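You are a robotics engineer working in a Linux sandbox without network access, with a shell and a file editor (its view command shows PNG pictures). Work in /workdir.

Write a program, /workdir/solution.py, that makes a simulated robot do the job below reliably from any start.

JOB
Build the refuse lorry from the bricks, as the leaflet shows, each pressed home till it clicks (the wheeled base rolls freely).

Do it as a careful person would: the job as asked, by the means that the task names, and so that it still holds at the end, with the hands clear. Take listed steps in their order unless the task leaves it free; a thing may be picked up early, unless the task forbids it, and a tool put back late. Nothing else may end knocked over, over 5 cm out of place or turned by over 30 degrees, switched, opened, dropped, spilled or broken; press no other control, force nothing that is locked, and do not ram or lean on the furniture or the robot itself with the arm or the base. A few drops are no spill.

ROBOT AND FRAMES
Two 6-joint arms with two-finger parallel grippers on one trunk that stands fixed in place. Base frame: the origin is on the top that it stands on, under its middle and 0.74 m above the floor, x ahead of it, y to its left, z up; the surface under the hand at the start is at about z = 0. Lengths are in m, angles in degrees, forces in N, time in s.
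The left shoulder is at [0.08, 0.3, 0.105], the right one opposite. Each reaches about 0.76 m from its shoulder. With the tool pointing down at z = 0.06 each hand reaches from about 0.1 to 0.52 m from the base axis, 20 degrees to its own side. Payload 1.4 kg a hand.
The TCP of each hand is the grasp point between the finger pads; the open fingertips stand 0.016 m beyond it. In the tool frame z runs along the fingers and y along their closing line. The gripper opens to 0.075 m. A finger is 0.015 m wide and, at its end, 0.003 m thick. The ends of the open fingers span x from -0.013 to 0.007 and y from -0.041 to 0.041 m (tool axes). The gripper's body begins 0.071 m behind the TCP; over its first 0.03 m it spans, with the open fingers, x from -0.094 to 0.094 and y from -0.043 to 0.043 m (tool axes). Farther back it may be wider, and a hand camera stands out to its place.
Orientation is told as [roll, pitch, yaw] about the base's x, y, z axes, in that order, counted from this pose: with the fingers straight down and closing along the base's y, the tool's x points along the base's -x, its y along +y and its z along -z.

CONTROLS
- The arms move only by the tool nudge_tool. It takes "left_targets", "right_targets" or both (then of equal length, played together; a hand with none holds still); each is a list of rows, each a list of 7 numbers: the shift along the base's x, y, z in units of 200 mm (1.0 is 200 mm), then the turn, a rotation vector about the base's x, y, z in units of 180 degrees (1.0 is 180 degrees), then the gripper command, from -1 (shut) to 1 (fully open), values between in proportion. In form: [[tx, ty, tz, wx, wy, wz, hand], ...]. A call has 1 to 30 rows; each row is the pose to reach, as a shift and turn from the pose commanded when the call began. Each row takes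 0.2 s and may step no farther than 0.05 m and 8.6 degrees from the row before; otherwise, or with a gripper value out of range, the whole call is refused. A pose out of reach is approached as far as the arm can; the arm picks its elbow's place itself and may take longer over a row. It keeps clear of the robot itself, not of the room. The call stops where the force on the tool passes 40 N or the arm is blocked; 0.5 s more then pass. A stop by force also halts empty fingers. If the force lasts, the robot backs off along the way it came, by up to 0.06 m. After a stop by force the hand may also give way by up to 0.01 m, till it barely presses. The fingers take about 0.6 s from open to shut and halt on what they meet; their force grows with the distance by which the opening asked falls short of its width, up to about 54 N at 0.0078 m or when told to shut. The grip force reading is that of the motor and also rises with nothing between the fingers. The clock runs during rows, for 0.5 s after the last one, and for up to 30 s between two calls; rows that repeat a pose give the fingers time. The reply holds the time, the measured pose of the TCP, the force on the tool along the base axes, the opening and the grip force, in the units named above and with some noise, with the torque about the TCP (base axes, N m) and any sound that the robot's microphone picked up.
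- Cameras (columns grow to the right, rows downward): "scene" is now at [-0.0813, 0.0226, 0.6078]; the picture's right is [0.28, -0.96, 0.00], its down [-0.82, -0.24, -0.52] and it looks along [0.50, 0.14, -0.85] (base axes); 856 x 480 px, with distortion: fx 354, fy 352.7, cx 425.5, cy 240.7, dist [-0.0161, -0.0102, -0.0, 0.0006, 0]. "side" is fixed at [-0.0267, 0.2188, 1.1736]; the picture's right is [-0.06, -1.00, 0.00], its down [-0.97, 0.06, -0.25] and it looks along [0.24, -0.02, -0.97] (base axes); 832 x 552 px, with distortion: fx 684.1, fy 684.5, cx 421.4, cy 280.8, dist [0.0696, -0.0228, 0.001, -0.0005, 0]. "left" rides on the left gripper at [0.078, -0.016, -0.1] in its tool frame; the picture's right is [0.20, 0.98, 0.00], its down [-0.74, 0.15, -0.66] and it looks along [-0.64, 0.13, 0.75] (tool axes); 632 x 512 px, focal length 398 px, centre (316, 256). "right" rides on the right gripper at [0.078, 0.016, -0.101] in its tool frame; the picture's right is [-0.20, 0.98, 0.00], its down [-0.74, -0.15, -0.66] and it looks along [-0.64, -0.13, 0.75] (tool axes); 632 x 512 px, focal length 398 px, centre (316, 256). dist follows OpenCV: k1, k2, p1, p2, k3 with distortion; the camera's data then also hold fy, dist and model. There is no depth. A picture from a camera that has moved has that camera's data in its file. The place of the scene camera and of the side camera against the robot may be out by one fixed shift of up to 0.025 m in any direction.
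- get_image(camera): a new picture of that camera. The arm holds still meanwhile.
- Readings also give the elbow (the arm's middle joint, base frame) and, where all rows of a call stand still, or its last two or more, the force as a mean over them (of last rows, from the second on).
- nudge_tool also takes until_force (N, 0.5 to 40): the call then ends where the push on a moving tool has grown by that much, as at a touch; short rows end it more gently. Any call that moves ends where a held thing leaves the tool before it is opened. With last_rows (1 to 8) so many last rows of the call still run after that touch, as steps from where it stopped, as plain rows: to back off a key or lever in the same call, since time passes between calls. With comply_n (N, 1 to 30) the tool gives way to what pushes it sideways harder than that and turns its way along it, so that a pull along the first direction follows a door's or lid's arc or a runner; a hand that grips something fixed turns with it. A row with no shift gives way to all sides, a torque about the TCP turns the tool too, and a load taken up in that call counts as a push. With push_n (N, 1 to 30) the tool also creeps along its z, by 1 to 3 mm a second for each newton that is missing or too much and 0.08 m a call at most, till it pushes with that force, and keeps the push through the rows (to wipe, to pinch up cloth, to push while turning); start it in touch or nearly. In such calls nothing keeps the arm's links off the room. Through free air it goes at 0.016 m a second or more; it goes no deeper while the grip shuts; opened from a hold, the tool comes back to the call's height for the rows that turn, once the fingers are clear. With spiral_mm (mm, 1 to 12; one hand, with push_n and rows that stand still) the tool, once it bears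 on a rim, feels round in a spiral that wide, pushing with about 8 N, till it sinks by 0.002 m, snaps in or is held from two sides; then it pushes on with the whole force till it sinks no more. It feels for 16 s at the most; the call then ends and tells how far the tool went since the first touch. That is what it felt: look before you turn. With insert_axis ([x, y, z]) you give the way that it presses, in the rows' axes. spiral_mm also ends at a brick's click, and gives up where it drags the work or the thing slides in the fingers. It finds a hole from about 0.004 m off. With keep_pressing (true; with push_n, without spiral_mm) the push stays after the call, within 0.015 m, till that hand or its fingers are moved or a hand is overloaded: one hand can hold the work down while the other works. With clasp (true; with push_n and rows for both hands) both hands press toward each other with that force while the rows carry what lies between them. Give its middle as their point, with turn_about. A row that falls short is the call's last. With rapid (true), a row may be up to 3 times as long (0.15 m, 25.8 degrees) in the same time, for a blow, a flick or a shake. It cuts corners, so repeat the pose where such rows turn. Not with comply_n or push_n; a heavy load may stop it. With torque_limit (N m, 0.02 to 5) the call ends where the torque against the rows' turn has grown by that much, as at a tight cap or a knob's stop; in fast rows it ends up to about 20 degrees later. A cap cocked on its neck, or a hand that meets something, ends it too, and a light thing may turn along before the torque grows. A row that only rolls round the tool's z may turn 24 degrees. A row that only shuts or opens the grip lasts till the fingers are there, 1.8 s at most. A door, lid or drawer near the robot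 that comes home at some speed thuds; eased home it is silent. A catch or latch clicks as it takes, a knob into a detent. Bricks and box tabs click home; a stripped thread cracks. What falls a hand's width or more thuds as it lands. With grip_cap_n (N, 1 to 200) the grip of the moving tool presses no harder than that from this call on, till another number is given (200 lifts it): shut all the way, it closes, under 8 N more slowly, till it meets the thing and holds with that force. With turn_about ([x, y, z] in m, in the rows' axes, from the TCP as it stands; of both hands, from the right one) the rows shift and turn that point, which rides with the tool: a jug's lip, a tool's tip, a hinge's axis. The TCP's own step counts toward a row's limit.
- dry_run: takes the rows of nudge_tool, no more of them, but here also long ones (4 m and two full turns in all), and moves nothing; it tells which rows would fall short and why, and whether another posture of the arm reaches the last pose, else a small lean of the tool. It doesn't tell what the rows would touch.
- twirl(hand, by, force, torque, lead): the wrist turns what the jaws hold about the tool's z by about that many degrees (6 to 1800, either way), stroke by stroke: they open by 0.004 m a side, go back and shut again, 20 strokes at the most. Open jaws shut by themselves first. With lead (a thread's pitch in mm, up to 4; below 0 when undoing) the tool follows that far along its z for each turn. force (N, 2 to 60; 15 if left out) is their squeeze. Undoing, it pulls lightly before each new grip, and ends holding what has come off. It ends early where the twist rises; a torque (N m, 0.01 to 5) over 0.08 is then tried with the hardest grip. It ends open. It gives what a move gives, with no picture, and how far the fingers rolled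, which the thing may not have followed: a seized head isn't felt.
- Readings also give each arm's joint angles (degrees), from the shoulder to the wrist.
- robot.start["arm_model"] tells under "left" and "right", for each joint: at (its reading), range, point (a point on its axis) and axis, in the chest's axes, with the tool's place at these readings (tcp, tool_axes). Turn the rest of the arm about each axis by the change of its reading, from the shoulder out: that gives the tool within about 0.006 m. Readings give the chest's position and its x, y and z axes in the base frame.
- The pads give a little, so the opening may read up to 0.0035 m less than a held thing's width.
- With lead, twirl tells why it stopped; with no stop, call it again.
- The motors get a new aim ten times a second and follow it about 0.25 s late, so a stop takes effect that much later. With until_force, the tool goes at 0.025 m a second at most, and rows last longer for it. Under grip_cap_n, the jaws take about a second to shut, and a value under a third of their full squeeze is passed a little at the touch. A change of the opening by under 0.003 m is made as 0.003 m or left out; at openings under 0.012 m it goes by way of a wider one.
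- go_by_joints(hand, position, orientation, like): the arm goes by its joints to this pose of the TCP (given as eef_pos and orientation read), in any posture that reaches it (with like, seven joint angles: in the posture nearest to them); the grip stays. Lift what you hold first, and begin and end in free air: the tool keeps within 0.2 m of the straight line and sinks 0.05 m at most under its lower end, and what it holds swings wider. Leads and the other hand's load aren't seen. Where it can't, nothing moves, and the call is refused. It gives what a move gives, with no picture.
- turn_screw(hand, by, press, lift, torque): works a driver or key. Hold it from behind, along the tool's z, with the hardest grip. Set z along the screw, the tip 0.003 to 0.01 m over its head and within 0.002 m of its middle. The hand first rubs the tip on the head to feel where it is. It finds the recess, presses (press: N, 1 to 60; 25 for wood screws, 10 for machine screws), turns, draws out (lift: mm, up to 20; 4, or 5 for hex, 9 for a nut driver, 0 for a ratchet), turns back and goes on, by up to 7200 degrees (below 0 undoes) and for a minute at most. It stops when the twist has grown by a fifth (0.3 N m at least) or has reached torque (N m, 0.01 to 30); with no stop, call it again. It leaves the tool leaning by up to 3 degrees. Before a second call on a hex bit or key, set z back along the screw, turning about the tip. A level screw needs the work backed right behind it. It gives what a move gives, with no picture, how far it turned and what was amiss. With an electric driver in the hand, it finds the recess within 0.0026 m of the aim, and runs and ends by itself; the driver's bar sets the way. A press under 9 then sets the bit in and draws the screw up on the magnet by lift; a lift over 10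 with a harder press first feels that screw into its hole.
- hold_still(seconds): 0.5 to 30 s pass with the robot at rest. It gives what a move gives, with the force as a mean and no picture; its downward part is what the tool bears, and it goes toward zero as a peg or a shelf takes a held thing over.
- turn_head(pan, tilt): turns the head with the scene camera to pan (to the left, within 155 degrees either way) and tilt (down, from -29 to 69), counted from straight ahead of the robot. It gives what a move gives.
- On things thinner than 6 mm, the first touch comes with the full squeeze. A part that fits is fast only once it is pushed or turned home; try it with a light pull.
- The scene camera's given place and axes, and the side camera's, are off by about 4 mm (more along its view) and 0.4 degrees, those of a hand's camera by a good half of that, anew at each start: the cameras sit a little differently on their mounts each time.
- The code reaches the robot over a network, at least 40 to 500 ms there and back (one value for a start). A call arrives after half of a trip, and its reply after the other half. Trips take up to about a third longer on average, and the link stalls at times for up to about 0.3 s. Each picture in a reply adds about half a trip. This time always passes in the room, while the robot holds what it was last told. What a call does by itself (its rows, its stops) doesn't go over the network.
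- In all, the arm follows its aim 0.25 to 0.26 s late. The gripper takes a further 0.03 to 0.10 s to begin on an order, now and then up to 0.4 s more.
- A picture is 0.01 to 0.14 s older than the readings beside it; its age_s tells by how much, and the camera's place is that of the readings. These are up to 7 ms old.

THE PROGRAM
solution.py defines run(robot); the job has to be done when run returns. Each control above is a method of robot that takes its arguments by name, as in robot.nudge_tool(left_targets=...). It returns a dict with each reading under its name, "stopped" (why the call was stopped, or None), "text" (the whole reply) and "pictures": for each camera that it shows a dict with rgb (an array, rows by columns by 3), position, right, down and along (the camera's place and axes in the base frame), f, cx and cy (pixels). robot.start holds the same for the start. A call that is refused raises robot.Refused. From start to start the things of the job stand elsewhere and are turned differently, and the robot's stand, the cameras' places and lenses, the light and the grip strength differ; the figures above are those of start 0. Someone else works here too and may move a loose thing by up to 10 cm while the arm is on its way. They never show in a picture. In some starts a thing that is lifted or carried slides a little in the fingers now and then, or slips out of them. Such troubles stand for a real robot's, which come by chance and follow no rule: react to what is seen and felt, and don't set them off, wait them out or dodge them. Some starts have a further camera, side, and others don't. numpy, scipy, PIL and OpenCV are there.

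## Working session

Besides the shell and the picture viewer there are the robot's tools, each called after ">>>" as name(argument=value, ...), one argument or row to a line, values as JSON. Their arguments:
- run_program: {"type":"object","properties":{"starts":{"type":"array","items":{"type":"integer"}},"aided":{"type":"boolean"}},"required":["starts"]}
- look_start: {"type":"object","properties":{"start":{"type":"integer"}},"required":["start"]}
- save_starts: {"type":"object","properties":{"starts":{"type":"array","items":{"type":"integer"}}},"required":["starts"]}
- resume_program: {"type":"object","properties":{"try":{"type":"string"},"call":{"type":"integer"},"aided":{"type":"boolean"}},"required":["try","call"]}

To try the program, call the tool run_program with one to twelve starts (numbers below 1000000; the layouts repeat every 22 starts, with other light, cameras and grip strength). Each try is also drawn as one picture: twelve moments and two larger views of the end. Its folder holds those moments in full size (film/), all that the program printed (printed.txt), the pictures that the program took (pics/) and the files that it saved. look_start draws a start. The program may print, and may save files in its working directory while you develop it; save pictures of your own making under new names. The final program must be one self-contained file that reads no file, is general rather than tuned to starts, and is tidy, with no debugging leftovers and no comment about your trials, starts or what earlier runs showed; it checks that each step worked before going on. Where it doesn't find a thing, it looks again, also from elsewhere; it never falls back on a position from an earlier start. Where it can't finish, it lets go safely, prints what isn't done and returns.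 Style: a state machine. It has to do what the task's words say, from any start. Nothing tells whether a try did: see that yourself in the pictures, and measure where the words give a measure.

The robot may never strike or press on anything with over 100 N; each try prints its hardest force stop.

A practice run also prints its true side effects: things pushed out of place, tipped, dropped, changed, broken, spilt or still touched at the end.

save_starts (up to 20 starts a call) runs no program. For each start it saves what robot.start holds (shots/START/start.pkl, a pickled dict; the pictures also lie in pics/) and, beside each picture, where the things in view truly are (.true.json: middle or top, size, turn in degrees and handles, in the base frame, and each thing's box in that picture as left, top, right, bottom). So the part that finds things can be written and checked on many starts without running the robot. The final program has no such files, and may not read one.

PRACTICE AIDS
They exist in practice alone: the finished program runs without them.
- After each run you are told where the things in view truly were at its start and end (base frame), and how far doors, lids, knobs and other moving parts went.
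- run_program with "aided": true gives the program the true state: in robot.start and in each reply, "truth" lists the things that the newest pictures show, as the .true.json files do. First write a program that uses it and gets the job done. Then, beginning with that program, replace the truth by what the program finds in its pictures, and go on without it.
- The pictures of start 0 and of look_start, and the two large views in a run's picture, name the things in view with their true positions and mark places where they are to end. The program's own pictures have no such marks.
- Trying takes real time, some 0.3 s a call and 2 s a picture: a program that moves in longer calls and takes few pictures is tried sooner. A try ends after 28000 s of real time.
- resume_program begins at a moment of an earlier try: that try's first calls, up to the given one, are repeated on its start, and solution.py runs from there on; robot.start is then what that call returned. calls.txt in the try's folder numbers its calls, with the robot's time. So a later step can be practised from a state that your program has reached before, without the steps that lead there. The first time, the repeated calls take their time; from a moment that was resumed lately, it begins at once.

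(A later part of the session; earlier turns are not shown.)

```bash
cd /workdir; cat dev/src/46_world.py dev/src/40_kinematics.py
```

```text
# ---------------------------------------------------------------- the things on the table

class Thing:
    """A part, or the lorry, that rests on the table; rest is its pose over its spot there."""

    LOOSE = np.array([30 * MM, 30 * MM, 20 * DEG])

    def __init__(self, estimate, kind, place, rest=np.eye(4)):
        self.estimate, self.kind, self.shape, self.rest = estimate, kind, kind.shape, rest
        self.last_seen = 0
        self.put(place, self.LOOSE)

    def spot(self):
        return flat(*self.estimate.mean[self.index])

    def place(self):
        return self.spot() @ self.rest

    def middle(self):
        return self.spot()[:3, 3]

    def lean(self):
        return np.arccos(np.clip(self.rest[2, 2], -1, 1))

    def upright(self):
        return self.lean() < 5 * DEG

    def top(self):
        return apply(self.rest, self.shape.corners())[:, 2].max()

    def put(self, place, spread):
        """Notes that the thing now lies about at this place."""
        self.anchor = flat_terms(place @ inv(self.rest))
        self.index = self.estimate.add(self.anchor, np.diag(np.square(spread)))

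    def slopes(self):
        """How its three numbers move it in its own frame."""
        S = np.zeros((6, 3))
        S[:2, :2], S[5, 2] = rz(-self.estimate.mean[self.index[2]])[:2, :2], 1
        return adjoint(inv(self.rest)) @ S

    def bulk(self, spot=None):
        groups = [self.shape.corners()]
        if self.kind is BASE:
            groups = [BASE.shape.corners(), groups[0][np.abs(groups[0][:, 1]) < BASE.width / 2]]
        return [box_round(corners).moved(self.place() if spot is None else spot @ self.rest) for corners in groups]


def freedom(rest, roam):
    """The covariance, in its own frame, of a thing that may have slid by about roam and turned to match."""
    A = adjoint(inv(rest))
    return A @ np.diag(np.square([roam, roam, 0, 0, 0, roam / 0.06])) @ A.T


class World:
    """What is known of the table: where the things are, and which spots still need a look."""

    RANGE, GOOD = 0.37, 0.6
    WARY = 12 * MM

    def __init__(self):
        self.estimate, self.things, self.room, self.looks = Filter(), [], None, 0
        self.stock = Counter([BASE] + [slot.kind for slot in LEAFLET])
        self.base_found, self.lost_lorry = False, None
        self.wary = self.WARY
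        xs, ys = np.arange(-0.2, 0.85, 0.015), np.arange(-1.05, 1.05, 0.015)
        self.cells = np.array([(x, y, 0.0) for x in xs for y in ys])
        self.unseen = np.zeros(len(self.cells))

    def foretell(self, view, thing):
        """A thing's pose in the camera's frame, the unknowns that it hangs on, their slopes, and its noise."""
        view.camera = view.calibration.tool(view.q, view.slack) @ view.calibration.mount()
        seen = inv(view.camera) @ thing.place()
        slopes, noise = view.calibration.effects(view.q, view.slack, seen)
        # The swing's slope is taken at a fixed point, or the filter would think it can tell the swing's offset.
        lever = thing.anchor - view.calibration.stated_foot
        slopes[:, 0] = thing.slopes() @ [lever[1], -lever[0], -1]
        return seen, np.r_[view.calibration.index, thing.index], np.c_[slopes, thing.slopes()], noise

    def screens(self, view, thing):
        return [solid.moved(inv(view.camera)) for other in self.things
                if other is not thing and np.linalg.norm(other.middle() - thing.middle()) < 0.15
                for solid in other.bulk()]

    def find(self, view, thing, roam=5 * MM, strain=0.0):
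        """Fits a known thing near where it is thought to be; strain allows for an arm that bends under load."""
        seen, index, slopes, noise = self.foretell(view, thing)
        spread = self.estimate.spread(index, slopes) + noise + freedom(thing.rest, roam)
        spread += np.diag(np.square([strain] * 3 + [strain / 0.12] * 3))
        screens = self.screens(view, thing)
        reach = 2 * np.sqrt(np.trace(spread[:3, :3])) * view.focal / seen[2, 3]
        count = int(np.sqrt(np.trace(spread[3:, 3:])) / (3 * DEG))
        turns = [inv(thing.rest) @ flat(0, 0, i * 5 * DEG) @ thing.rest for i in range(-count, count + 1)]
        _, start = max((view.slide(thing.shape, seen @ turn, reach, screens) for turn in turns), key=lambda s: s[0])
        return view.fit(thing.shape, start, seen, spread, screens)

    def off_by_a_stud(self, view, shape, fit, screens=()):
        """Rows of studs look alike: tries the fits one stud away, and goes on while one is better."""
        loose = np.diag(np.square([3 * MM] * 3 + [1 * DEG] * 3))
        for _ in range(3):
            starts = [fit.seen @ shift(x * PITCH, y * PITCH) for x, y in ((1, 0), (-1, 0), (0, 1), (0, -1))]
            rival = max((view.fit(shape, start, start, loose, screens, (3, 2)) for start in starts), key=lambda f: f.score)
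            if rival.score <= fit.score:
                break
            fit = rival
        return fit

    def hunt(self, view, thing):
        """Fits a thing that has been lost, anywhere in the upper part of a picture and at any turn."""
        level, starts = thing.top() / 2, []
        for turn in np.arange(0, 2 * np.pi, 7.5 * DEG):
            pixel = np.array([view.width / 2, view.height / 4])
            for reach in (180, 40):
                seen = inv(view.camera) @ flat(*view.on_level(pixel, level)[:2], turn)
                score, slid = view.slide(thing.shape, seen, reach)
                pixel = view.project(apply(slid, UP * level))
            starts.append((score, slid, seen))
        loose = freedom(thing.rest, 20 * MM) + np.diag(Calibration.FLOOR ** 2) * 25
        fits = [view.fit(thing.shape, slid, seen, loose) for _, slid, seen in sorted(starts, key=lambda s: -s[0])[:5]]
        return self.off_by_a_stud(view, thing.shape, max(fits, key=Fit.evidence))

    def absorb(self, view, thing, fit):
        """Learns from a sight. One that is out of line is put down to the thing having moved, then to the arm."""
        for attempt in range(5):
            seen, index, slopes, noise = self.foretell(view, thing)
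            spread = self.estimate.spread(index, slopes) + noise * 4 ** max(attempt - 1, 0)
            deviation = np.linalg.solve(fit.information + np.linalg.inv(spread), fit.pull(seen))
            if deviation @ np.linalg.solve(spread, deviation) < 30:
                break
            if attempt == 0:
                thing.put(view.camera @ fit.seen, Thing.LOOSE)
            elif fit.score > 0.75 and fit.count > 150:
                self.estimate.loosen(view.calibration.index, Calibration.DRIFT * 15)
        self.estimate.update(index, slopes, spread, fit.information, fit.pull(seen))
        self.foretell(view, thing)
        thing.last_seen = self.looks

    def survey(self, view):
        """Brings the map up to date with a picture from a hand's camera."""
        self.looks += 1
        self.estimate.loosen(view.calibration.index, Calibration.DRIFT)
        explained = np.zeros((view.height, view.width), bool)
        if self.lost_lorry is not None:
            fit = self.hunt(view, self.lost_lorry)
            if fit.score > self.GOOD + 0.05 and fit.share > 0.6:
                self.lost_lorry.put(view.camera @ fit.seen, Thing.LOOSE)
                self.things.append(self.lost_lorry)
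                self.lost_lorry = None
        for thing in sorted(self.things, key=lambda thing: np.linalg.norm(thing.middle() - view.camera[:3, 3])):
            explained |= self.revisit(view, thing)
        pixels = np.dstack(np.meshgrid(np.arange(2, view.width, 4), np.arange(2, view.height, 4)))
        ground = view.on_level(pixels)
        near = np.linalg.norm(ground - view.camera[:3, 3], axis=2) < self.RANGE + 0.1
        usable = (near & self.room.is_open(ground, 2 * MM)).repeat(4, 0).repeat(4, 1)[:view.height, :view.width]
        usable &= view.unscreened
        for colour in ("green", "orange", "blue", "yellow", "plain"):
            for blob in self.blobs(view, view.colours[colour] & usable & ~explained):
                explained |= self.recognise(view, blob, colour, usable & ~explained)
        self.drop_surplus()
        looked = view.sample(view.unscreened, self.cells) & (
            np.linalg.norm(self.cells - view.camera[:3, 3], axis=1) < self.RANGE)
        settled = view.sample(explained | ~grown(~view.colours["table"] & ~explained, 2), self.cells)
        self.unseen[looked] *= np.where(settled[looked], 0.0, 0.5)

    def revisit(self, view, thing):
        """Confirms a known thing, or forgets it if its place is bare. Returns the pixels that it explains."""
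        seen = self.foretell(view, thing)[0]
        if seen[2, 3] < 0.05:
            return False
        mask = view.silhouette(apply(seen, thing.shape.corners()))
        shown = mask & view.unscreened
        if shown.sum() < 100 or np.linalg.norm(seen[:3, 3]) > self.RANGE:
            return grown(mask, 8)
        fit = self.find(view, thing)
        if thing.kind is BASE and fit.share > 0.6:
            fit = self.off_by_a_stud(view, thing.shape, fit, self.screens(view, thing))
        if fit.score > self.GOOD and fit.share > 0.45:
            self.absorb(view, thing, fit)
            return grown(view.silhouette(apply(fit.seen, thing.shape.corners())), 4)
        whole = shown.sum() > 0.6 * cv2.contourArea(view.outline(apply(seen, thing.shape.corners())))
        if whole and thing.kind is not BASE:
            thing.last_seen = -1
            if view.colours["table"][shown].mean() > 0.7:
                self.forget(thing)
            return False
        return grown(mask, 4)

    def forget(self, thing):
        if thing in self.things:
            self.things.remove(thing)
        if thing.kind is BASE:
            self.lost_lorry = thing
        self.doubt(thing.middle(), 0.14)

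    def doubt(self, point, radius):
        near = np.linalg.norm((self.cells - point)[:, :2], axis=1) < radius
        self.unseen[near & self.room.is_open(self.cells, 8 * MM)] = 1.0

    @staticmethod
    def blobs(view, mask):
        mask = cv2.morphologyEx(mask.astype(np.uint8), cv2.MORPH_CLOSE, np.ones((5, 5)))
        count, labels, stats, middles = cv2.connectedComponentsWithStats(
            cv2.morphologyEx(mask, cv2.MORPH_OPEN, np.ones((5, 5))))
        for label in range(1, count):
            distance = np.linalg.norm(view.on_level(middles[label]) - view.camera[:3, 3])
            if distance < World.RANGE and stats[label, cv2.CC_STAT_AREA] * (distance / view.focal) ** 2 > 3e-4:
                yield labels == label

    def recognise(self, view, blob, colour, usable):
        """Tries each kind of that colour on a blob and takes the best into the map. Returns its pixels."""
        colour = view.shade(blob) if colour == "plain" else colour
        guesses = [(self.guess(view, blob, usable, kind, rest), kind, rest)
                   for kind in KINDS if kind.colour == colour for rest in [np.eye(4)]
                   if self.stock[kind] and not (kind is BASE and self.base_found)]
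        if not guesses:
            return False
        fit, kind, rest = max(guesses, key=lambda guess: guess[0].evidence())
        if kind is BASE:
            fit = self.off_by_a_stud(view, kind.shape, fit)
        if fit.score < self.GOOD + 0.05 or fit.share < 0.75:
            return False
        thing = Thing(self.estimate, kind, view.camera @ fit.seen, rest)
        self.absorb(view, thing, fit)
        self.things = [other for other in self.things
                       if other.kind is BASE or np.linalg.norm(other.middle() - thing.middle()) > 0.025]
        self.things.append(thing)
        return grown(view.silhouette(apply(fit.seen, kind.shape.corners())), 4)

    def guess(self, view, blob, usable, kind, rest):
        """The best fit of one kind to a blob, starting from the turns at which their outlines agree."""
        corners = kind.shape.corners()
        x, y, width, height = cv2.boundingRect(blob.astype(np.uint8))
        x, y = max(x - 60, 0), max(y - 60, 0)
        window = np.s_[y:y + height + 120, x:x + width + 120]
        blob, usable = blob[window], usable[window]
        middle = view.on_level(np.argwhere(blob).mean(0)[::-1] + [x, y], apply(rest, corners)[:, 2].max() / 2)

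        def overlap(seen):
            mask = cv2.fillConvexPoly(np.zeros(blob.shape, np.uint8), view.outline(apply(seen, corners)) - [x, y], 1)
            return np.count_nonzero(mask & blob) / np.count_nonzero(mask & usable | blob)

        poses = [inv(view.camera) @ flat(*middle[:2], turn) @ rest for turn in np.arange(0, kind.period, 7.5 * DEG)]
        overlaps = np.array([overlap(seen) for seen in poses])
        chosen = [poses[i] for i in np.argsort(-overlaps)[:12] if overlaps[i] > max(0.45, overlaps.max() - 0.12)]
        starts = sorted(((*view.slide(kind.shape, seen, 12), seen) for seen in chosen), key=lambda s: -s[0])
        fits = [Fit(poses[0])]
        for _, start, seen in starts[:3]:
            slopes, noise = view.calibration.effects(view.q, view.slack, seen)
            spread = self.estimate.spread(view.calibration.index, slopes) + noise + freedom(rest, 20 * MM)
            fits.append(view.fit(kind.shape, start, seen, spread))
        return max((fit for fit in fits if fit.count == 0 or overlap(fit.seen) > 0.5), key=Fit.evidence)

    def drop_surplus(self):
        """Where a kind is in the map too often, one has been moved: the one seen longest ago goes."""
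        for kind in KINDS:
            found = sorted((thing for thing in self.things if thing.kind is kind), key=lambda thing: -thing.last_seen)
            for thing in found[self.stock[kind]:]:
                self.things.remove(thing)

    def missing(self):
        return [kind for kind in KINDS if sum(thing.kind is kind for thing in self.things) < self.stock[kind]]


# ---------------------------------------------------------------- the arm's kinematics, bulk and calibration

# Joints: swing, shoulder, elbow, wrist pitch, wrist roll, twist.
# At zero the upper arm is upright, the forearm level and the tool points down.
LOWEST = np.array([-140, -86, -66, -176, -86, -116]) * DEG
HIGHEST = np.array([140, 116, 76, -3, 86, 116]) * DEG
STIFFNESS = np.array([80.0, 80.0, 80.0, 10.0, 10.0, 10.0])
FRICTION_LAG = np.array([0.4, 0.95, 0.75, 0.62, 0.66, 0.6]) * DEG
UPPER_ARM, FOREARM = np.array([0, 0, 0.264]), np.array([0.245, 0, 0.06])
WRIST, HAND = np.array([0, 0, -0.074]), np.array([-0.044, 0, -0.1663])
SHOULDER_OUT = 0.02
TIP, OPENING = 16 * MM, 75 * MM


def chain(q, foot):
    """Points on the six joint axes, the axes, and the pose of the TCP."""
    swung = rz(q[0])
    shoulder = foot + swung[:, 0] * SHOULDER_OUT
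    elbow = shoulder + swung @ ry(q[1]) @ UPPER_ARM
    wrist = elbow + swung @ ry(q[1] + q[2]) @ FOREARM
    pitched = swung @ ry(q[1] + q[2] + q[3])
    knuckle = wrist + pitched @ WRIST
    R = pitched @ rx(q[4]) @ rz(q[5])
    points = np.array([foot, shoulder, elbow, wrist, knuckle, knuckle])
    axes = np.array([UP, swung[:, 1], swung[:, 1], swung[:, 1], pitched[:, 0], R[:, 2]])
    return points, axes, pose(R @ DOWN, knuckle + R @ HAND)


def forward(q, foot):
    return chain(q, foot)[2]


def jacobian(q, foot, point):
    points, axes, _ = chain(q, foot)
    return np.vstack([np.cross(axes, point - points).T, axes.T])


def inverse(T, foot):
    """The joint angles for a pose of the TCP, or None where it is beyond the arm's length."""
    R = T[:3, :3] @ DOWN
    knuckle = T[:3, 3] - R @ HAND - foot
    swing = np.arctan2(knuckle[1], knuckle[0])
    R = rz(-swing) @ R
    pitch = np.arctan2(R[0, 2], R[2, 2])
    out = np.hypot(knuckle[0], knuckle[1]) - SHOULDER_OUT - WRIST[2] * np.sin(pitch)
    high = knuckle[2] - WRIST[2] * np.cos(pitch)
    upper, fore, span = UPPER_ARM[2], np.hypot(FOREARM[0], FOREARM[2]), np.hypot(out, high)
    if not upper - fore < span < upper + fore:
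        return None
    shoulder = np.arctan2(out, high) - np.arccos((upper ** 2 + span ** 2 - fore ** 2) / (2 * upper * span))
    elbow = np.arccos((span ** 2 - upper ** 2 - fore ** 2) / (2 * upper * fore)) - np.arctan2(FOREARM[0], FOREARM[2])
    return np.array([swing, shoulder, elbow, pitch - shoulder - elbow,
                     -np.arcsin(np.clip(R[1, 2], -1, 1)), np.arctan2(R[1, 0], R[1, 1])])


def finger_solids(gap):
    """The two fingers in the tool frame, each as a slim end and a thick root."""
    end = [(7, 0, 16), (7, 3, 16), (-7.5, 0, 16), (-7.5, 3, 16), (7, 0.5, -15), (7, 7, -15), (-31, 1, -15), (-31, 4, -15)]
    root = end[4:] + [(7, 3, -65), (7, 24, -65), (7, 24, -50), (-60, 3, -52), (-60, 12, -52), (-60, 3, -71), (-60, 20, -71)]
    return [Solid(np.array(part) * [MM, side * MM, MM] + [0, side * gap / 2, 0])
            for side in (-1, 1) for part in (end, root)]


def fingertips():
    """The outline of the open fingers' ends, as the hand's camera sees it."""
    shape = Shape()
    for side in (-1, 1):
        outline = np.array([(6.3, 6.2, -4.1), (6.3, 2.6, 15.9), (5.4, 0.1, 15.7), (-5.1, -0.1, 15.2), (-23.8, 0.3, -5.7)])
        outline = outline * [MM, side * MM, MM] + [0, side * OPENING / 2, 0]
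        for a, b in zip(outline, outline[1:]):
            shape.line(a, b)
    return shape


def hand_balls(gap, side):
    """Balls (x, y, z, radius) in the tool frame that fill the fingers, the gripper and the camera."""
    out = 1 if side == "right" else -1
    balls = [(x, y, -75, 22) for x in (-72, -43, -14) for y in (-24, 24)]
    balls += [(-44, 0, -110, 34), (-44, 0, -150, 34), (-44, 0, -185, 40)]
    balls += [(20, 10 * out, -100, 12), (48, 13 * out, -100, 12), (80, 16 * out, -103, 24)]
    blade = [(14, -6, 2), (7, -10, 2.5), (-1, -16, 3), (-10, -23, 4), (-21, -30, 6), (-37, -40, 9), (-56, -68, 14)]
    for (z, far, radius), sign in itertools.product(blade, (-1, 1)):
        balls += [(x, sign * (gap / MM / 2 + radius - 0.5), z, radius) for x in np.linspace(7 - radius, far, 4)]
    return np.array(balls) * MM


def link_balls(points, axes):
    """Balls along the upper arm, the forearm and the wrist's outboard motor, given the joints' axes."""
    _, shoulder, elbow, wrist, knuckle, _ = points
    bulge = elbow + (wrist - elbow) * 0.2 + 0.035 * UP
    centres = [shoulder + t * (elbow - shoulder) for t in (0.5, 0.75, 1.0)]
    centres += [bulge + t * (wrist - bulge) for t in (0, 0.33, 0.67, 1)]
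    centres += [(wrist + knuckle) / 2 + 0.04 * axes[4], knuckle + 0.058 * axes[4]]
    return np.c_[centres, [0.045] * 3 + [0.042] * 6]


def segment_distance(points, a, b):
    along = np.clip((points - a) @ (b - a) / ((b - a) @ (b - a)), 0, 1)
    return np.linalg.norm(points - a - np.outer(along, b - a), axis=1)


class Filter:
    """A Kalman filter over the errors of both arms and the places of all things."""

    def __init__(self):
        self.mean, self.covariance = np.zeros(0), np.zeros((0, 0))

    def add(self, mean, covariance):
        index = len(self.mean) + np.arange(len(mean))
        self.mean = np.r_[self.mean, mean]
        self.covariance = block_diag(self.covariance, covariance)
        return index

    def loosen(self, index, spread):
        self.covariance[index, index] += np.square(spread)

    def spread(self, index, slopes):
        return slopes @ self.covariance[np.ix_(index, index)] @ slopes.T

    def update(self, index, slopes, spread, information, pull):
        """Takes in a measurement, in information form, of a deviation whose covariance was spread."""
        after = np.linalg.inv(information + np.linalg.inv(spread))
        gain = self.covariance[:, index] @ slopes.T @ np.linalg.inv(spread)
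        self.mean += gain @ after @ pull
        self.covariance -= gain @ (spread - after) @ gain.T
        self.covariance = (self.covariance + self.covariance.T) / 2


class Calibration:
    """How the hand and its camera truly lie for given joint readings.

    The unknowns are the joints' offsets, their sag under the arm's weight and their play, a shift and
    a lean of the whole arm, and the camera's seat. They follow from sights of things that rest on the table.
    """

    JOINTS, SHIFT, LEAN, SEAT = slice(0, 15), slice(15, 18), slice(18, 20), slice(20, 26)
    SPREAD = np.r_[np.r_[1.5, 1.5, 1.5, 3, 3, 3, 0.7, 0.5, 0.5, [0.1] * 6] * DEG,
                   [2.5 * MM] * 3, [0.6 * DEG] * 2, [2.5 * MM] * 3, [0.3 * DEG] * 3]
    EXPECTED = np.r_[np.zeros(9), -0.18 * DEG, np.zeros(9), -0.8 * DEG, np.zeros(6)]
    DRIFT = np.r_[0, [0.02 * DEG] * 5, np.zeros(20)]
    JITTER = np.array([0.1, 0.1, 0.12, 0.15, 0.12, 0.1]) * DEG
    FLOOR = np.array([0.3 * MM] * 3 + [0.15 * DEG] * 3)

    def __init__(self, estimate, foot, mount, first):
        self.estimate, self.stated_foot, self.stated_mount = estimate, foot, mount
        # The TCP itself is read nearly right in the first pose, which ties the shift to the joints' errors.
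        tie = np.eye(len(self.SPREAD))
        tcp = forward(first, foot)[:3, 3]
        tie[self.SHIFT, self.JOINTS] = -jacobian(first, foot, tcp)[:3] @ self.terms(first, 0)
        tie[self.SHIFT, self.LEAN] = -adjoint(shift(*foot - tcp))[:3, 3:5]
        self.index = estimate.add(tie @ self.EXPECTED, tie @ np.diag(self.SPREAD ** 2) @ tie.T)
        self.fingers_seen = False

    @staticmethod
    def terms(q, slack):
        """The joint errors that each of the joints' unknowns brings about."""
        sag = np.zeros((6, 3))
        sag[1:4] = np.diag([np.sin(q[1]) - 0.4, np.cos(q[1] + q[2]) - 0.9, np.sin(q[1] + q[2] + q[3])])
        return np.hstack([np.eye(6), sag, np.eye(6) * slack])

    def error(self, q, slack=0.0):
        return self.terms(q, slack) @ self.estimate.mean[self.index[self.JOINTS]]

    def stand(self):
        """How the whole arm is shifted and leans."""
        mean = self.estimate.mean[self.index]
        return shift(*self.stated_foot) @ exp6(np.r_[mean[self.SHIFT], mean[self.LEAN], 0]) @ shift(*-self.stated_foot)

    def mount(self):
        return self.stated_mount @ exp6(self.estimate.mean[self.index[self.SEAT]])

    def chain(self, q, slack=0.0):
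        points, axes, T = chain(q + self.error(q, slack), self.stated_foot)
        stand = self.stand()
        return apply(stand, points), axes @ stand[:3, :3].T, stand @ T

    def tool(self, q, slack=0.0):
        return self.chain(q, slack)[2]

    def jacobian(self, q, point):
        points, axes, _ = self.chain(q)
        return np.vstack([np.cross(axes, point - points).T, axes.T])

    def readings_for(self, T):
        q = inverse(inv(self.stand()) @ T, self.stated_foot)
        return None if q is None else q - self.error(q - self.error(q))

    def learn_seat(self, view):
        """Where the open fingers show in a picture tells how the camera sits on the hand."""
        shape, expected, index = fingertips(), inv(self.mount()), self.index[self.SEAT]
        slopes = -adjoint(inv(expected))
        spread = self.estimate.spread(index, slopes) + np.diag(self.FLOOR ** 2)
        fit = view.fit(shape, view.slide(shape, expected, 30)[1], expected, spread + np.diag(self.FLOOR ** 2))
        if fit.score > 0.8:
            self.estimate.update(index, slopes, spread, fit.information, fit.pull(expected))
            self.fingers_seen = True

    def effects(self, q, slack, seen):
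        """How the unknowns shift a pose in the camera's frame, and the covariance of what they leave out."""
        place = self.tool(q, slack) @ self.mount() @ seen
        turn = np.kron(np.eye(2), place[:3, :3].T)
        by_joints = turn @ self.jacobian(q, place[:3, 3])
        noise = by_joints @ np.diag(self.JITTER ** 2) @ by_joints.T + np.diag(self.FLOOR ** 2)
        by_stand = adjoint(inv(place) @ shift(*self.stated_foot))[:, :5]
        return -np.c_[by_joints @ self.terms(q, slack), by_stand, adjoint(inv(seen))], noise
```

```bash
cd /workdir; cat dev/src/50_arm.py dev/src/60_search.py
```

```text
# ---------------------------------------------------------------- one arm

def joint_path(stops):
    """Joint readings from stop to stop, with a pause at each so that no corner is cut."""
    path = []
    for start, end in zip(stops, stops[1:]):
        count = int(np.abs((end - start) / [5, 5, 5, 7, 7, 7]).max() / DEG) + 1
        path += [start + (end - start) * (i + 1) / count for i in range(count)] + [end]
    return path


def tucked(swing, twist=0.0):
    return np.array([swing, -15 * DEG, 5 * DEG, -10 * DEG, 0, twist])


PARKED = np.array([0, -10, -45, -10, 0, 0]) * DEG


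class Load:
    """A thing in the hand; seat is its pose in the tool frame."""

    SNUG = np.diag(np.square([0.25 * MM] * 3 + [0.35 * DEG] * 3))
    SLIDING = np.diag(np.square([4 * MM, 1.5 * MM, 4 * MM, 0.8 * DEG, 6 * DEG, 0.8 * DEG]))

    def __init__(self, thing, seat):
        self.thing, self.seat, self.score = thing, seat, None
        self.reference = None

    def balls(self):
        corners = self.thing.shape.corners()
        low, high = corners.min(0), corners.max(0)
        grid = [np.linspace(a, b, int((b - a) / 0.02) + 2) for a, b in zip(low, high)]
        points = apply(self.seat, list(itertools.product(*grid)))
        return np.c_[points, np.zeros(len(points))]

    def sits_well(self):
        """Whether a part is held squarely enough, and near enough to its middle, to be built in."""
        kind, tool = self.thing.kind, inv(self.seat)
        tips = apply(tool, TIP * UP)
        aside = -tips[:2] @ tool[:2, 0]
        low, high = (5 * MM, 15 * MM) if kind.height > PLATE else (-2.5 * MM, 4 * MM)
        near, far = (-2 * MM, 4.5 * MM) if kind.width < 20 * MM else (-7 * MM, 7 * MM)
        return tool[2, 2] < -np.cos(5 * DEG) and low < tips[2] < high and near < aside < far

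    def sight(self, view, mount, screens=()):
        """Fits the thing in a picture: where it sat before or, failing that, wherever it may have slid."""
        shape, fit = self.thing.shape, Fit(inv(mount) @ self.seat)
        if self.reference is not None:
            fit = view.fit(shape, self.reference, self.reference, self.SNUG, screens, (3, 3, 2, 2))
        if self.reference is None or fit.share > 0.3 and fit.score < self.score - 0.1:
            to_thing = adjoint(inv(self.seat))
            starts = [inv(mount) @ pose(ry(turn * DEG), (0, 0, sink * MM)) @ self.seat
                      for turn in (0, -6, 6, -14, 14) for sink in (-3, 0, 4, 9)]
            starts = sorted((view.slide(shape, start, 30, screens) for start in starts), key=lambda s: -s[0])
            rival = max((view.fit(shape, start, inv(mount) @ self.seat, to_thing @ self.SLIDING @ to_thing.T, screens)
                         for _, start in starts[:4]), key=lambda found: found.score)
            if rival.score > fit.score + 0.05:
                fit, self.reference, self.score = rival, rival.seen, rival.score
        self.seat = mount @ fit.seen
        return fit


class Arm:
    """Moves one arm in terms of its joint readings, making up for the joints' friction."""

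    FLOOR = 50 * MM

    def __init__(self, robot, side, world):
        self.robot, self.side, self.world = robot, side, world
        self.foot = np.r_[robot.start["arm_model"][side]["point"][0][:2], robot.start["chest position"][2]]
        self.other, self.load = None, None
        self.slack, self.grip = np.zeros(6), 1.0
        self.break_away = np.tile([1, 1, 1, 0.9, 1.15, 1.0], (2, 1)) * DEG
        self.take(robot.start)
        self.aim = self.q.copy()
        mount = inv(forward(self.q, self.foot)) @ camera_pose(robot.start["pictures"][side])
        self.calibration = Calibration(world.estimate, self.foot, mount, self.q)

    def take(self, reply):
        roll, pitch, yaw = np.array(reply[self.side + "_orientation"]) * DEG
        self.q = inverse(pose(rz(yaw) @ ry(pitch) @ rx(roll) @ DOWN, reply[self.side + "_eef_pos"]), self.foot)
        self.gap = reply[self.side + "_finger_gap"]
        self.force = np.array(reply[self.side + "_contact_force"])
        return reply

    def tool(self):
        return self.calibration.tool(self.q, self.slack)

    def solve(self, T, margin=0.0):
        """The readings at which the TCP truly has the pose T, or None where it cannot."""
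        q = self.calibration.readings_for(T)
        if q is None or (q < LOWEST + margin).any() or (q > HIGHEST - margin).any():
            return None
        return q

    def look(self, background=None):
        """A picture, with the load fitted in it; background is a thing that may hide a part of the load."""
        view = View(self.robot.get_image(camera=self.side)["pictures"][self.side])
        self.q = inverse(view.camera @ inv(self.calibration.stated_mount), self.foot)
        view.calibration, view.q, view.slack = self.calibration, self.q, self.slack
        if not self.calibration.fingers_seen and self.gap > OPENING - 0.5 * MM:
            self.calibration.learn_seat(view)
        mount = self.calibration.mount()
        view.camera = self.tool() @ mount
        view.screens = [solid.moved(inv(mount)) for solid in finger_solids(self.gap)]
        view.last_row = int(0.8 * view.height)
        if self.load is not None:
            solids = [] if background is None else background.shape.solids
            view.load = self.load.sight(view, mount, [s.moved(inv(view.camera) @ background.place()) for s in solids])
            view.screens += [solid.moved(view.load.seen) for solid in self.load.thing.shape.solids]
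            if self.load.thing.shape.studs:
                studs = np.array(self.load.thing.shape.studs) - UP * STUD / 2
                view.screens.append(box_round(studs, np.array([STUD_OUTER, STUD_OUTER, STUD / 2])).moved(view.load.seen))
        return view

    # Keeping clear of things.

    def bulk(self):
        """Two boxes round the arm as it stands parked, which it does whenever the other one moves."""
        points, axes, T = chain(PARKED, self.foot)
        links = link_balls(points, axes)[:, :3]
        column = np.r_[links[:3], [self.foot * [1, 1, 0]]]
        reach = np.r_[links[2:], apply(T, hand_balls(self.gap, self.side)[:, :3])]
        return [box_round(group, 0.045) for group in (column, reach)]

    def obstacles(self, margin, without=()):
        room, wary = self.world.room, self.world.wary
        things = [solid for thing in self.world.things if thing not in without for solid in thing.bulk()]
        return Obstacles((room.fixtures, margin + room.doubt + wary), (room.plates + things, margin),
                         (room.mast + self.other.bulk(), 20 * MM + wary))

    def balls(self, gap=None, load=None):
        """The hand, with its load, as balls in the tool frame."""
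        balls, load = hand_balls(self.gap if gap is None else gap, self.side), load or self.load
        return balls if load is None else np.r_[balls, load.balls()]

    def clearances(self, q, balls, obstacles, floor):
        """The room that the arm has at q from each obstacle, from a floor and from its own upper arm."""
        points, axes, T = self.calibration.chain(q)
        hand = np.c_[apply(T, balls[:, :3]), balls[:, 3]]
        return np.r_[obstacles.clearances(np.r_[hand, link_balls(points, axes)]), (hand[:, 2] - hand[:, 3]).min() - floor,
                     self.elbow_room(points, hand) - 48 * MM - self.world.wary]

    def clearance(self, q, balls, obstacles, floor):
        return self.clearances(q, balls, obstacles, floor).min()

    def elbow_room(self, points, hand):
        ways = ((points[0] * [1, 1, 0], points[0]), (points[1], points[2]))
        return min((segment_distance(hand[:, :3], a, b) - hand[:, 3]).min() for a, b in ways)

    def permits(self, path):
        """Asks the robot, where the hand comes near its body, whether it would follow a path."""
        body, balls = Obstacles((self.world.room.mast + self.other.bulk(), 0)), hand_balls(OPENING, self.side)
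        for q in path:
            points, _, T = chain(q, self.foot)
            hand = np.c_[apply(T, balls[:, :3]), balls[:, 3]]
            if min(self.elbow_room(points, hand) - 40 * MM, body.clearances(hand).min()) < 50 * MM:
                chosen = [path[i] for i in np.unique(np.linspace(0, len(path) - 1, 30).round().astype(int))]
                reply = self.robot.dry_run(**{self.side + "_targets": self.rows(chosen)})
                return "every row is in reach" in reply["text"]
        return True

    @staticmethod
    def detours(start, goal):
        """Stops by way of which the arm may get from start to goal, the plainest first."""
        yield []
        for back in (10, 20):
            lift = np.array([0, -back * DEG, 0, 0, 0, 0])
            yield from ([start + lift], [goal + lift], [start + lift, goal + lift])
        for first, second in itertools.product((start[5], goal[5]), repeat=2):
            yield [tucked(start[0], first), tucked(goal[0], second)]

    def ways(self, goal):
        """Free paths to the readings goal. Close to its two ends a path may be as cramped as they are."""
        balls, obstacles, chance = self.balls(), self.obstacles(15 * MM), np.random.default_rng(self.world.looks)
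        ends = [(end, self.clearances(end, balls, obstacles, self.FLOOR)) for end in (self.q, goal)]

        def clear(path):
            for q in path:
                needs = [room - 2 * MM + 0.04 * max(np.abs(q - end).max() - 0.1, 0) for end, room in ends]
                if (self.clearances(q, balls, obstacles, self.FLOOR) < np.minimum(np.minimum(*needs), 0)).any():
                    return False
            return True

        def way_out(end):
            stops = np.clip(end + chance.normal(0, 20 * DEG, (150, 6)), LOWEST, HIGHEST)
            return next(([stop] for stop in stops if self.clearance(stop, balls, obstacles, self.FLOOR) > 10 * MM
                         and clear(joint_path([end, stop]))), [])

        for attempt in range(12):
            first, last = [self.q] + (way_out(self.q) if attempt else []), (way_out(goal) if attempt else []) + [goal]
            paths = (joint_path(first + stops + last) for stops in self.detours(first[-1], last[0]))
            yield from itertools.islice(filter(clear, paths), 2)

    def travel(self, goal, onward=()):
        """Goes to the readings goal through free air; onward is the way that is to follow from there."""
        for path in itertools.islice(self.ways(goal), 3 if onward else 8):
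            if self.permits(path + list(onward)):
                return self.follow(path)
        raise Trouble(f"the {self.side} arm has no free way")

    def hover_for(self, T, rise, balls, obstacles):
        """A pose, higher by rise, from which the hand can come straight to the pose T; or None."""
        for back in (UP, UP - T[:3, 2], -T[:3, 2])[:1 if T[2, 2] < -0.999 else 3]:
            stops = [shift(*back / back[2] * rise * share) @ T for share in (0, 0.2, 0.45, 1)]
            readings = (self.solve(stop, 2 * DEG) for stop in stops)
            if all(q is not None and self.clearance(q, balls, obstacles, -1 * MM) > 0 for q in readings):
                return stops[-1]
        return None

    def park(self):
        if np.abs(self.q - PARKED).max() > 3 * DEG:
            self.travel(PARKED)

    def vantage(self, point, twist, pitch, roll=0, distance=0.075):
        """Free readings from which the camera has a point before the fingertips; or None."""
        R = rz(bearing(point - self.foot)) @ ry(pitch * DEG) @ rx(roll * DEG) @ rz(twist * DEG) @ DOWN
        q = self.solve(pose(R, point - R @ [0, 0, distance]))
        free = q is not None and self.clearance(q, self.balls(), self.obstacles(15 * MM), self.FLOOR) > 0
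        return q if free else None

    def rise(self, height):
        """Lifts the hand straight up or, where that is out of reach, by the shoulder alone."""
        try:
            path = self.line(self.tool(), shift(z=height) @ self.tool(), 0.01)
        except Trouble:
            lever = np.linalg.norm((self.tool()[:3, 3] - self.foot)[:2])
            path = joint_path([self.q, self.q - [0, height / max(lever, 0.25), 0, 0, 0, 0]])
        self.follow(path)

    # Moving.

    def rows(self, aims):
        origin, poses = forward(self.aim, self.foot), [forward(aim, self.foot) for aim in aims]
        return [np.r_[(T[:3, 3] - origin[:3, 3]) / 0.2, rotvec(T[:3, :3] @ origin[:3, :3].T) / np.pi, self.grip].tolist()
                for T in poses]

    def send(self, aims, may_stop=False):
        """Plays joint aims, one a row, splitting rows and calls where they would be too long."""
        steps, last = [], self.aim
        for aim in aims:
            step = log6(inv(forward(last, self.foot)) @ forward(aim, self.foot))
            count = int(max(np.linalg.norm(step[:3]) / 0.042, np.linalg.norm(step[3:]) / (7.5 * DEG))) + 1
            steps += [last + (aim - last) * (i + 1) / count for i in range(count)]
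            last = aim
        while steps:
            turns = np.array([np.linalg.norm(row[3:6]) for row in self.rows(steps[:30])])
            count = len(turns) if turns.max() < 0.9 else int(np.argmax(turns >= 0.9))
            reply = self.take(self.robot.nudge_tool(**{self.side + "_targets": self.rows(steps[:count])}))
            self.aim, steps = steps[count - 1], steps[count:]
            if reply["stopped"] or "out of reach" in reply["text"]:
                self.aim = self.q.copy()
                if may_stop:
                    return self.settle()
                raise Trouble(f"the {self.side} arm fell short: {reply['stopped']}")

    def follow(self, path, press=0.0):
        """Runs through joint readings, pressing down with a force; each aim leads by the lag of the moving joints."""
        aims, last, lead = [], self.q, np.zeros(6)
        for q in path:
            moving = np.abs(q - last) > 0.12 * DEG
            lead = np.where(moving, np.sign(q - last), lead)
            last = np.where(moving, q, last)
            aim = self.leaning(q, press) + lead * FRICTION_LAG
            aim[0] += lead[0] * 0.18 * DEG
            aims.append(np.clip(aim, LOWEST - 1.5 * DEG, HIGHEST + 0.5 * DEG))
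        self.slack = np.where(lead != 0, lead, self.slack)
        self.send(aims)

    def glide(self, end, pace=0.01):
        self.follow(self.line(self.tool(), end, pace))

    def settle(self):
        """Aims at where the arm is, which stops its creeping and rids the aim of its gathered error."""
        T = forward(self.q, self.foot)
        angles = Rotation.from_matrix(T[:3, :3] @ DOWN).as_euler("xyz", degrees=True)
        try:
            aim = self.q
            self.take(self.robot.go_by_joints(hand=self.side, position=T[:3, 3].tolist(), orientation=angles.tolist()))
            self.aim = aim
        except self.robot.Refused:
            self.send([self.q])

    def lift_a_little(self, height):
        lever = np.linalg.norm((self.tool()[:3, 3] - self.foot)[:2])
        self.follow([self.q - [0, height / lever, 0, 0, 0, 0]] * 3)
        self.settle()

    def flick(self, change):
        """Turns the wrist's three joints by small angles; the smallest need a pulse that breaks their friction."""
        start, change = self.q, np.r_[0, 0, 0, change]
        way = np.sign(change)
        self.slack = np.where(way != 0, way, self.slack)
        if np.abs(change).max() > 0.7 * DEG:
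            return self.send([start] + [start + change + way * FRICTION_LAG * 1.1] * 4 + [start + change])
        which = (way > 0).astype(int), np.arange(6)
        for _ in range(4):
            rest = self.q
            self.send([rest, rest + way * self.break_away[which] + change / 0.45, rest + change / 2])
            moved = way * (self.q - start)
            stuck = (way != 0) & (moved < 0.35 * np.abs(change))
            short = np.where(stuck, 0.16 * DEG, 0.6 * np.clip(np.abs(change) - moved, -0.15 * DEG, 0.15 * DEG))
            self.break_away[which] = np.clip(self.break_away[which] + short * np.abs(way), 0.6 * DEG, 2 * DEG)
            note("    flick", change[3:] / DEG, (self.q - rest)[3:] / DEG, self.break_away[which][3:] / DEG)
            way, change = way * stuck, change * stuck
            if not stuck.any():
                break

    def readings(self, T):
        q = self.solve(T)
        if q is None:
            raise Trouble("a pose is out of reach")
        return q

    def line(self, start, end, pace):
        """Joint readings along the straight way between two true poses."""
        step = log6(inv(start) @ end)
        count = int(max(np.linalg.norm(step[:3]) / pace, np.linalg.norm(step[3:]) / (6 * DEG))) + 1
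        return [self.readings(between(start, end, (i + 1) / count)) for i in range(count)]

    def leaning(self, q, force, point=None):
        """The aim at which the arm, held at the readings q, presses down with a force at a point or its fingertips."""
        point = apply(self.calibration.tool(q), TIP * UP) if point is None else point
        return q - self.calibration.jacobian(q, point)[2] * force / STIFFNESS

    def ask_gap(self, gap):
        self.grip = float(np.clip(2 * gap / OPENING - 1, -1, 1))

    def set_gap(self, gap):
        self.ask_gap(gap)
        self.send([self.q] * 5)

    def correction(self, have, want):
        """The turns of the shoulder and the wrist that bring a pose that rides on the hand to another."""
        miss = np.r_[want[:3, 3] - have[:3, 3], rotvec(want[:3, :3] @ have[:3, :3].T)[2]]
        return np.linalg.solve(self.calibration.jacobian(self.q, have[:3, 3])[np.ix_([0, 1, 2, 5], [1, 3, 4, 5])], miss)


# ---------------------------------------------------------------- searching the table

class Scout:
    """Picks, for one arm, the poses from which its camera sees most of what still needs a look."""

    STANCES = [(0.22, 0.13, 15), (0.27, 0.15, -5), (0.36, 0.16, -12), (0.46, 0.15, -20), (0.55, 0.14, -30)]

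    def __init__(self, arm):
        self.arm, self.world = arm, arm.world
        poses = [pose(rz(swing * DEG) @ ry(pitch * DEG) @ rx(roll * DEG) @ rz(twist * DEG) @ DOWN,
                      arm.foot * [1, 1, 0] + rz(swing * DEG) @ [out, 0, high])
                 for swing in range(-120, 121, 15) for out, high, pitch in self.STANCES
                 for twist, roll in ((-90, -10), (-45, 10), (0, 0), (45, -10), (90, 10))]
        self.readings = np.array([q for q in map(arm.solve, poses) if q is not None])
        self.tries = np.zeros(len(self.readings))

    def covers(self, q, cells):
        local = apply(inv(self.arm.calibration.tool(q) @ self.arm.calibration.mount()), cells)
        across, down = np.abs(local[:, 0]) / local[:, 2], local[:, 1] / local[:, 2]
        framed = (across < 0.62) & (down > -0.48) & ((down < -0.15) | (across < 0.13) & (down < 0.2))
        return framed & (local[:, 2] > 0) & (np.linalg.norm(local, axis=1) < World.RANGE - 0.04)

    def best(self):
        """The gain and the number of the most telling pose that is free."""
        arm, wanted = self.arm, self.world.unseen > 0.01
        cells, weights = self.world.cells[wanted], self.world.unseen[wanted]
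        own = np.linalg.norm(cells - arm.foot, axis=1) < np.linalg.norm(cells - arm.other.foot, axis=1) + 0.1
        weights = weights * np.where(own, 1.0, 0.1)
        gains = np.array([weights[self.covers(q, cells)].sum() for q in self.readings]) * 0.2 ** self.tries
        gains /= 1 + np.abs((self.readings - arm.q) * [1, 1, 1, 0.3, 0.3, 0.3]).sum(1) / 3
        balls, obstacles = arm.balls(), arm.obstacles(15 * MM)
        for number in np.argsort(-gains):
            if arm.clearance(self.readings[number], balls, obstacles, Arm.FLOOR) > 5 * MM:
                return gains[number], number
        return 0.0, 0

    def visit(self, number):
        self.tries[number] += 1
        self.arm.other.park()
        self.arm.travel(self.readings[number])
        self.world.survey(self.arm.look())
```

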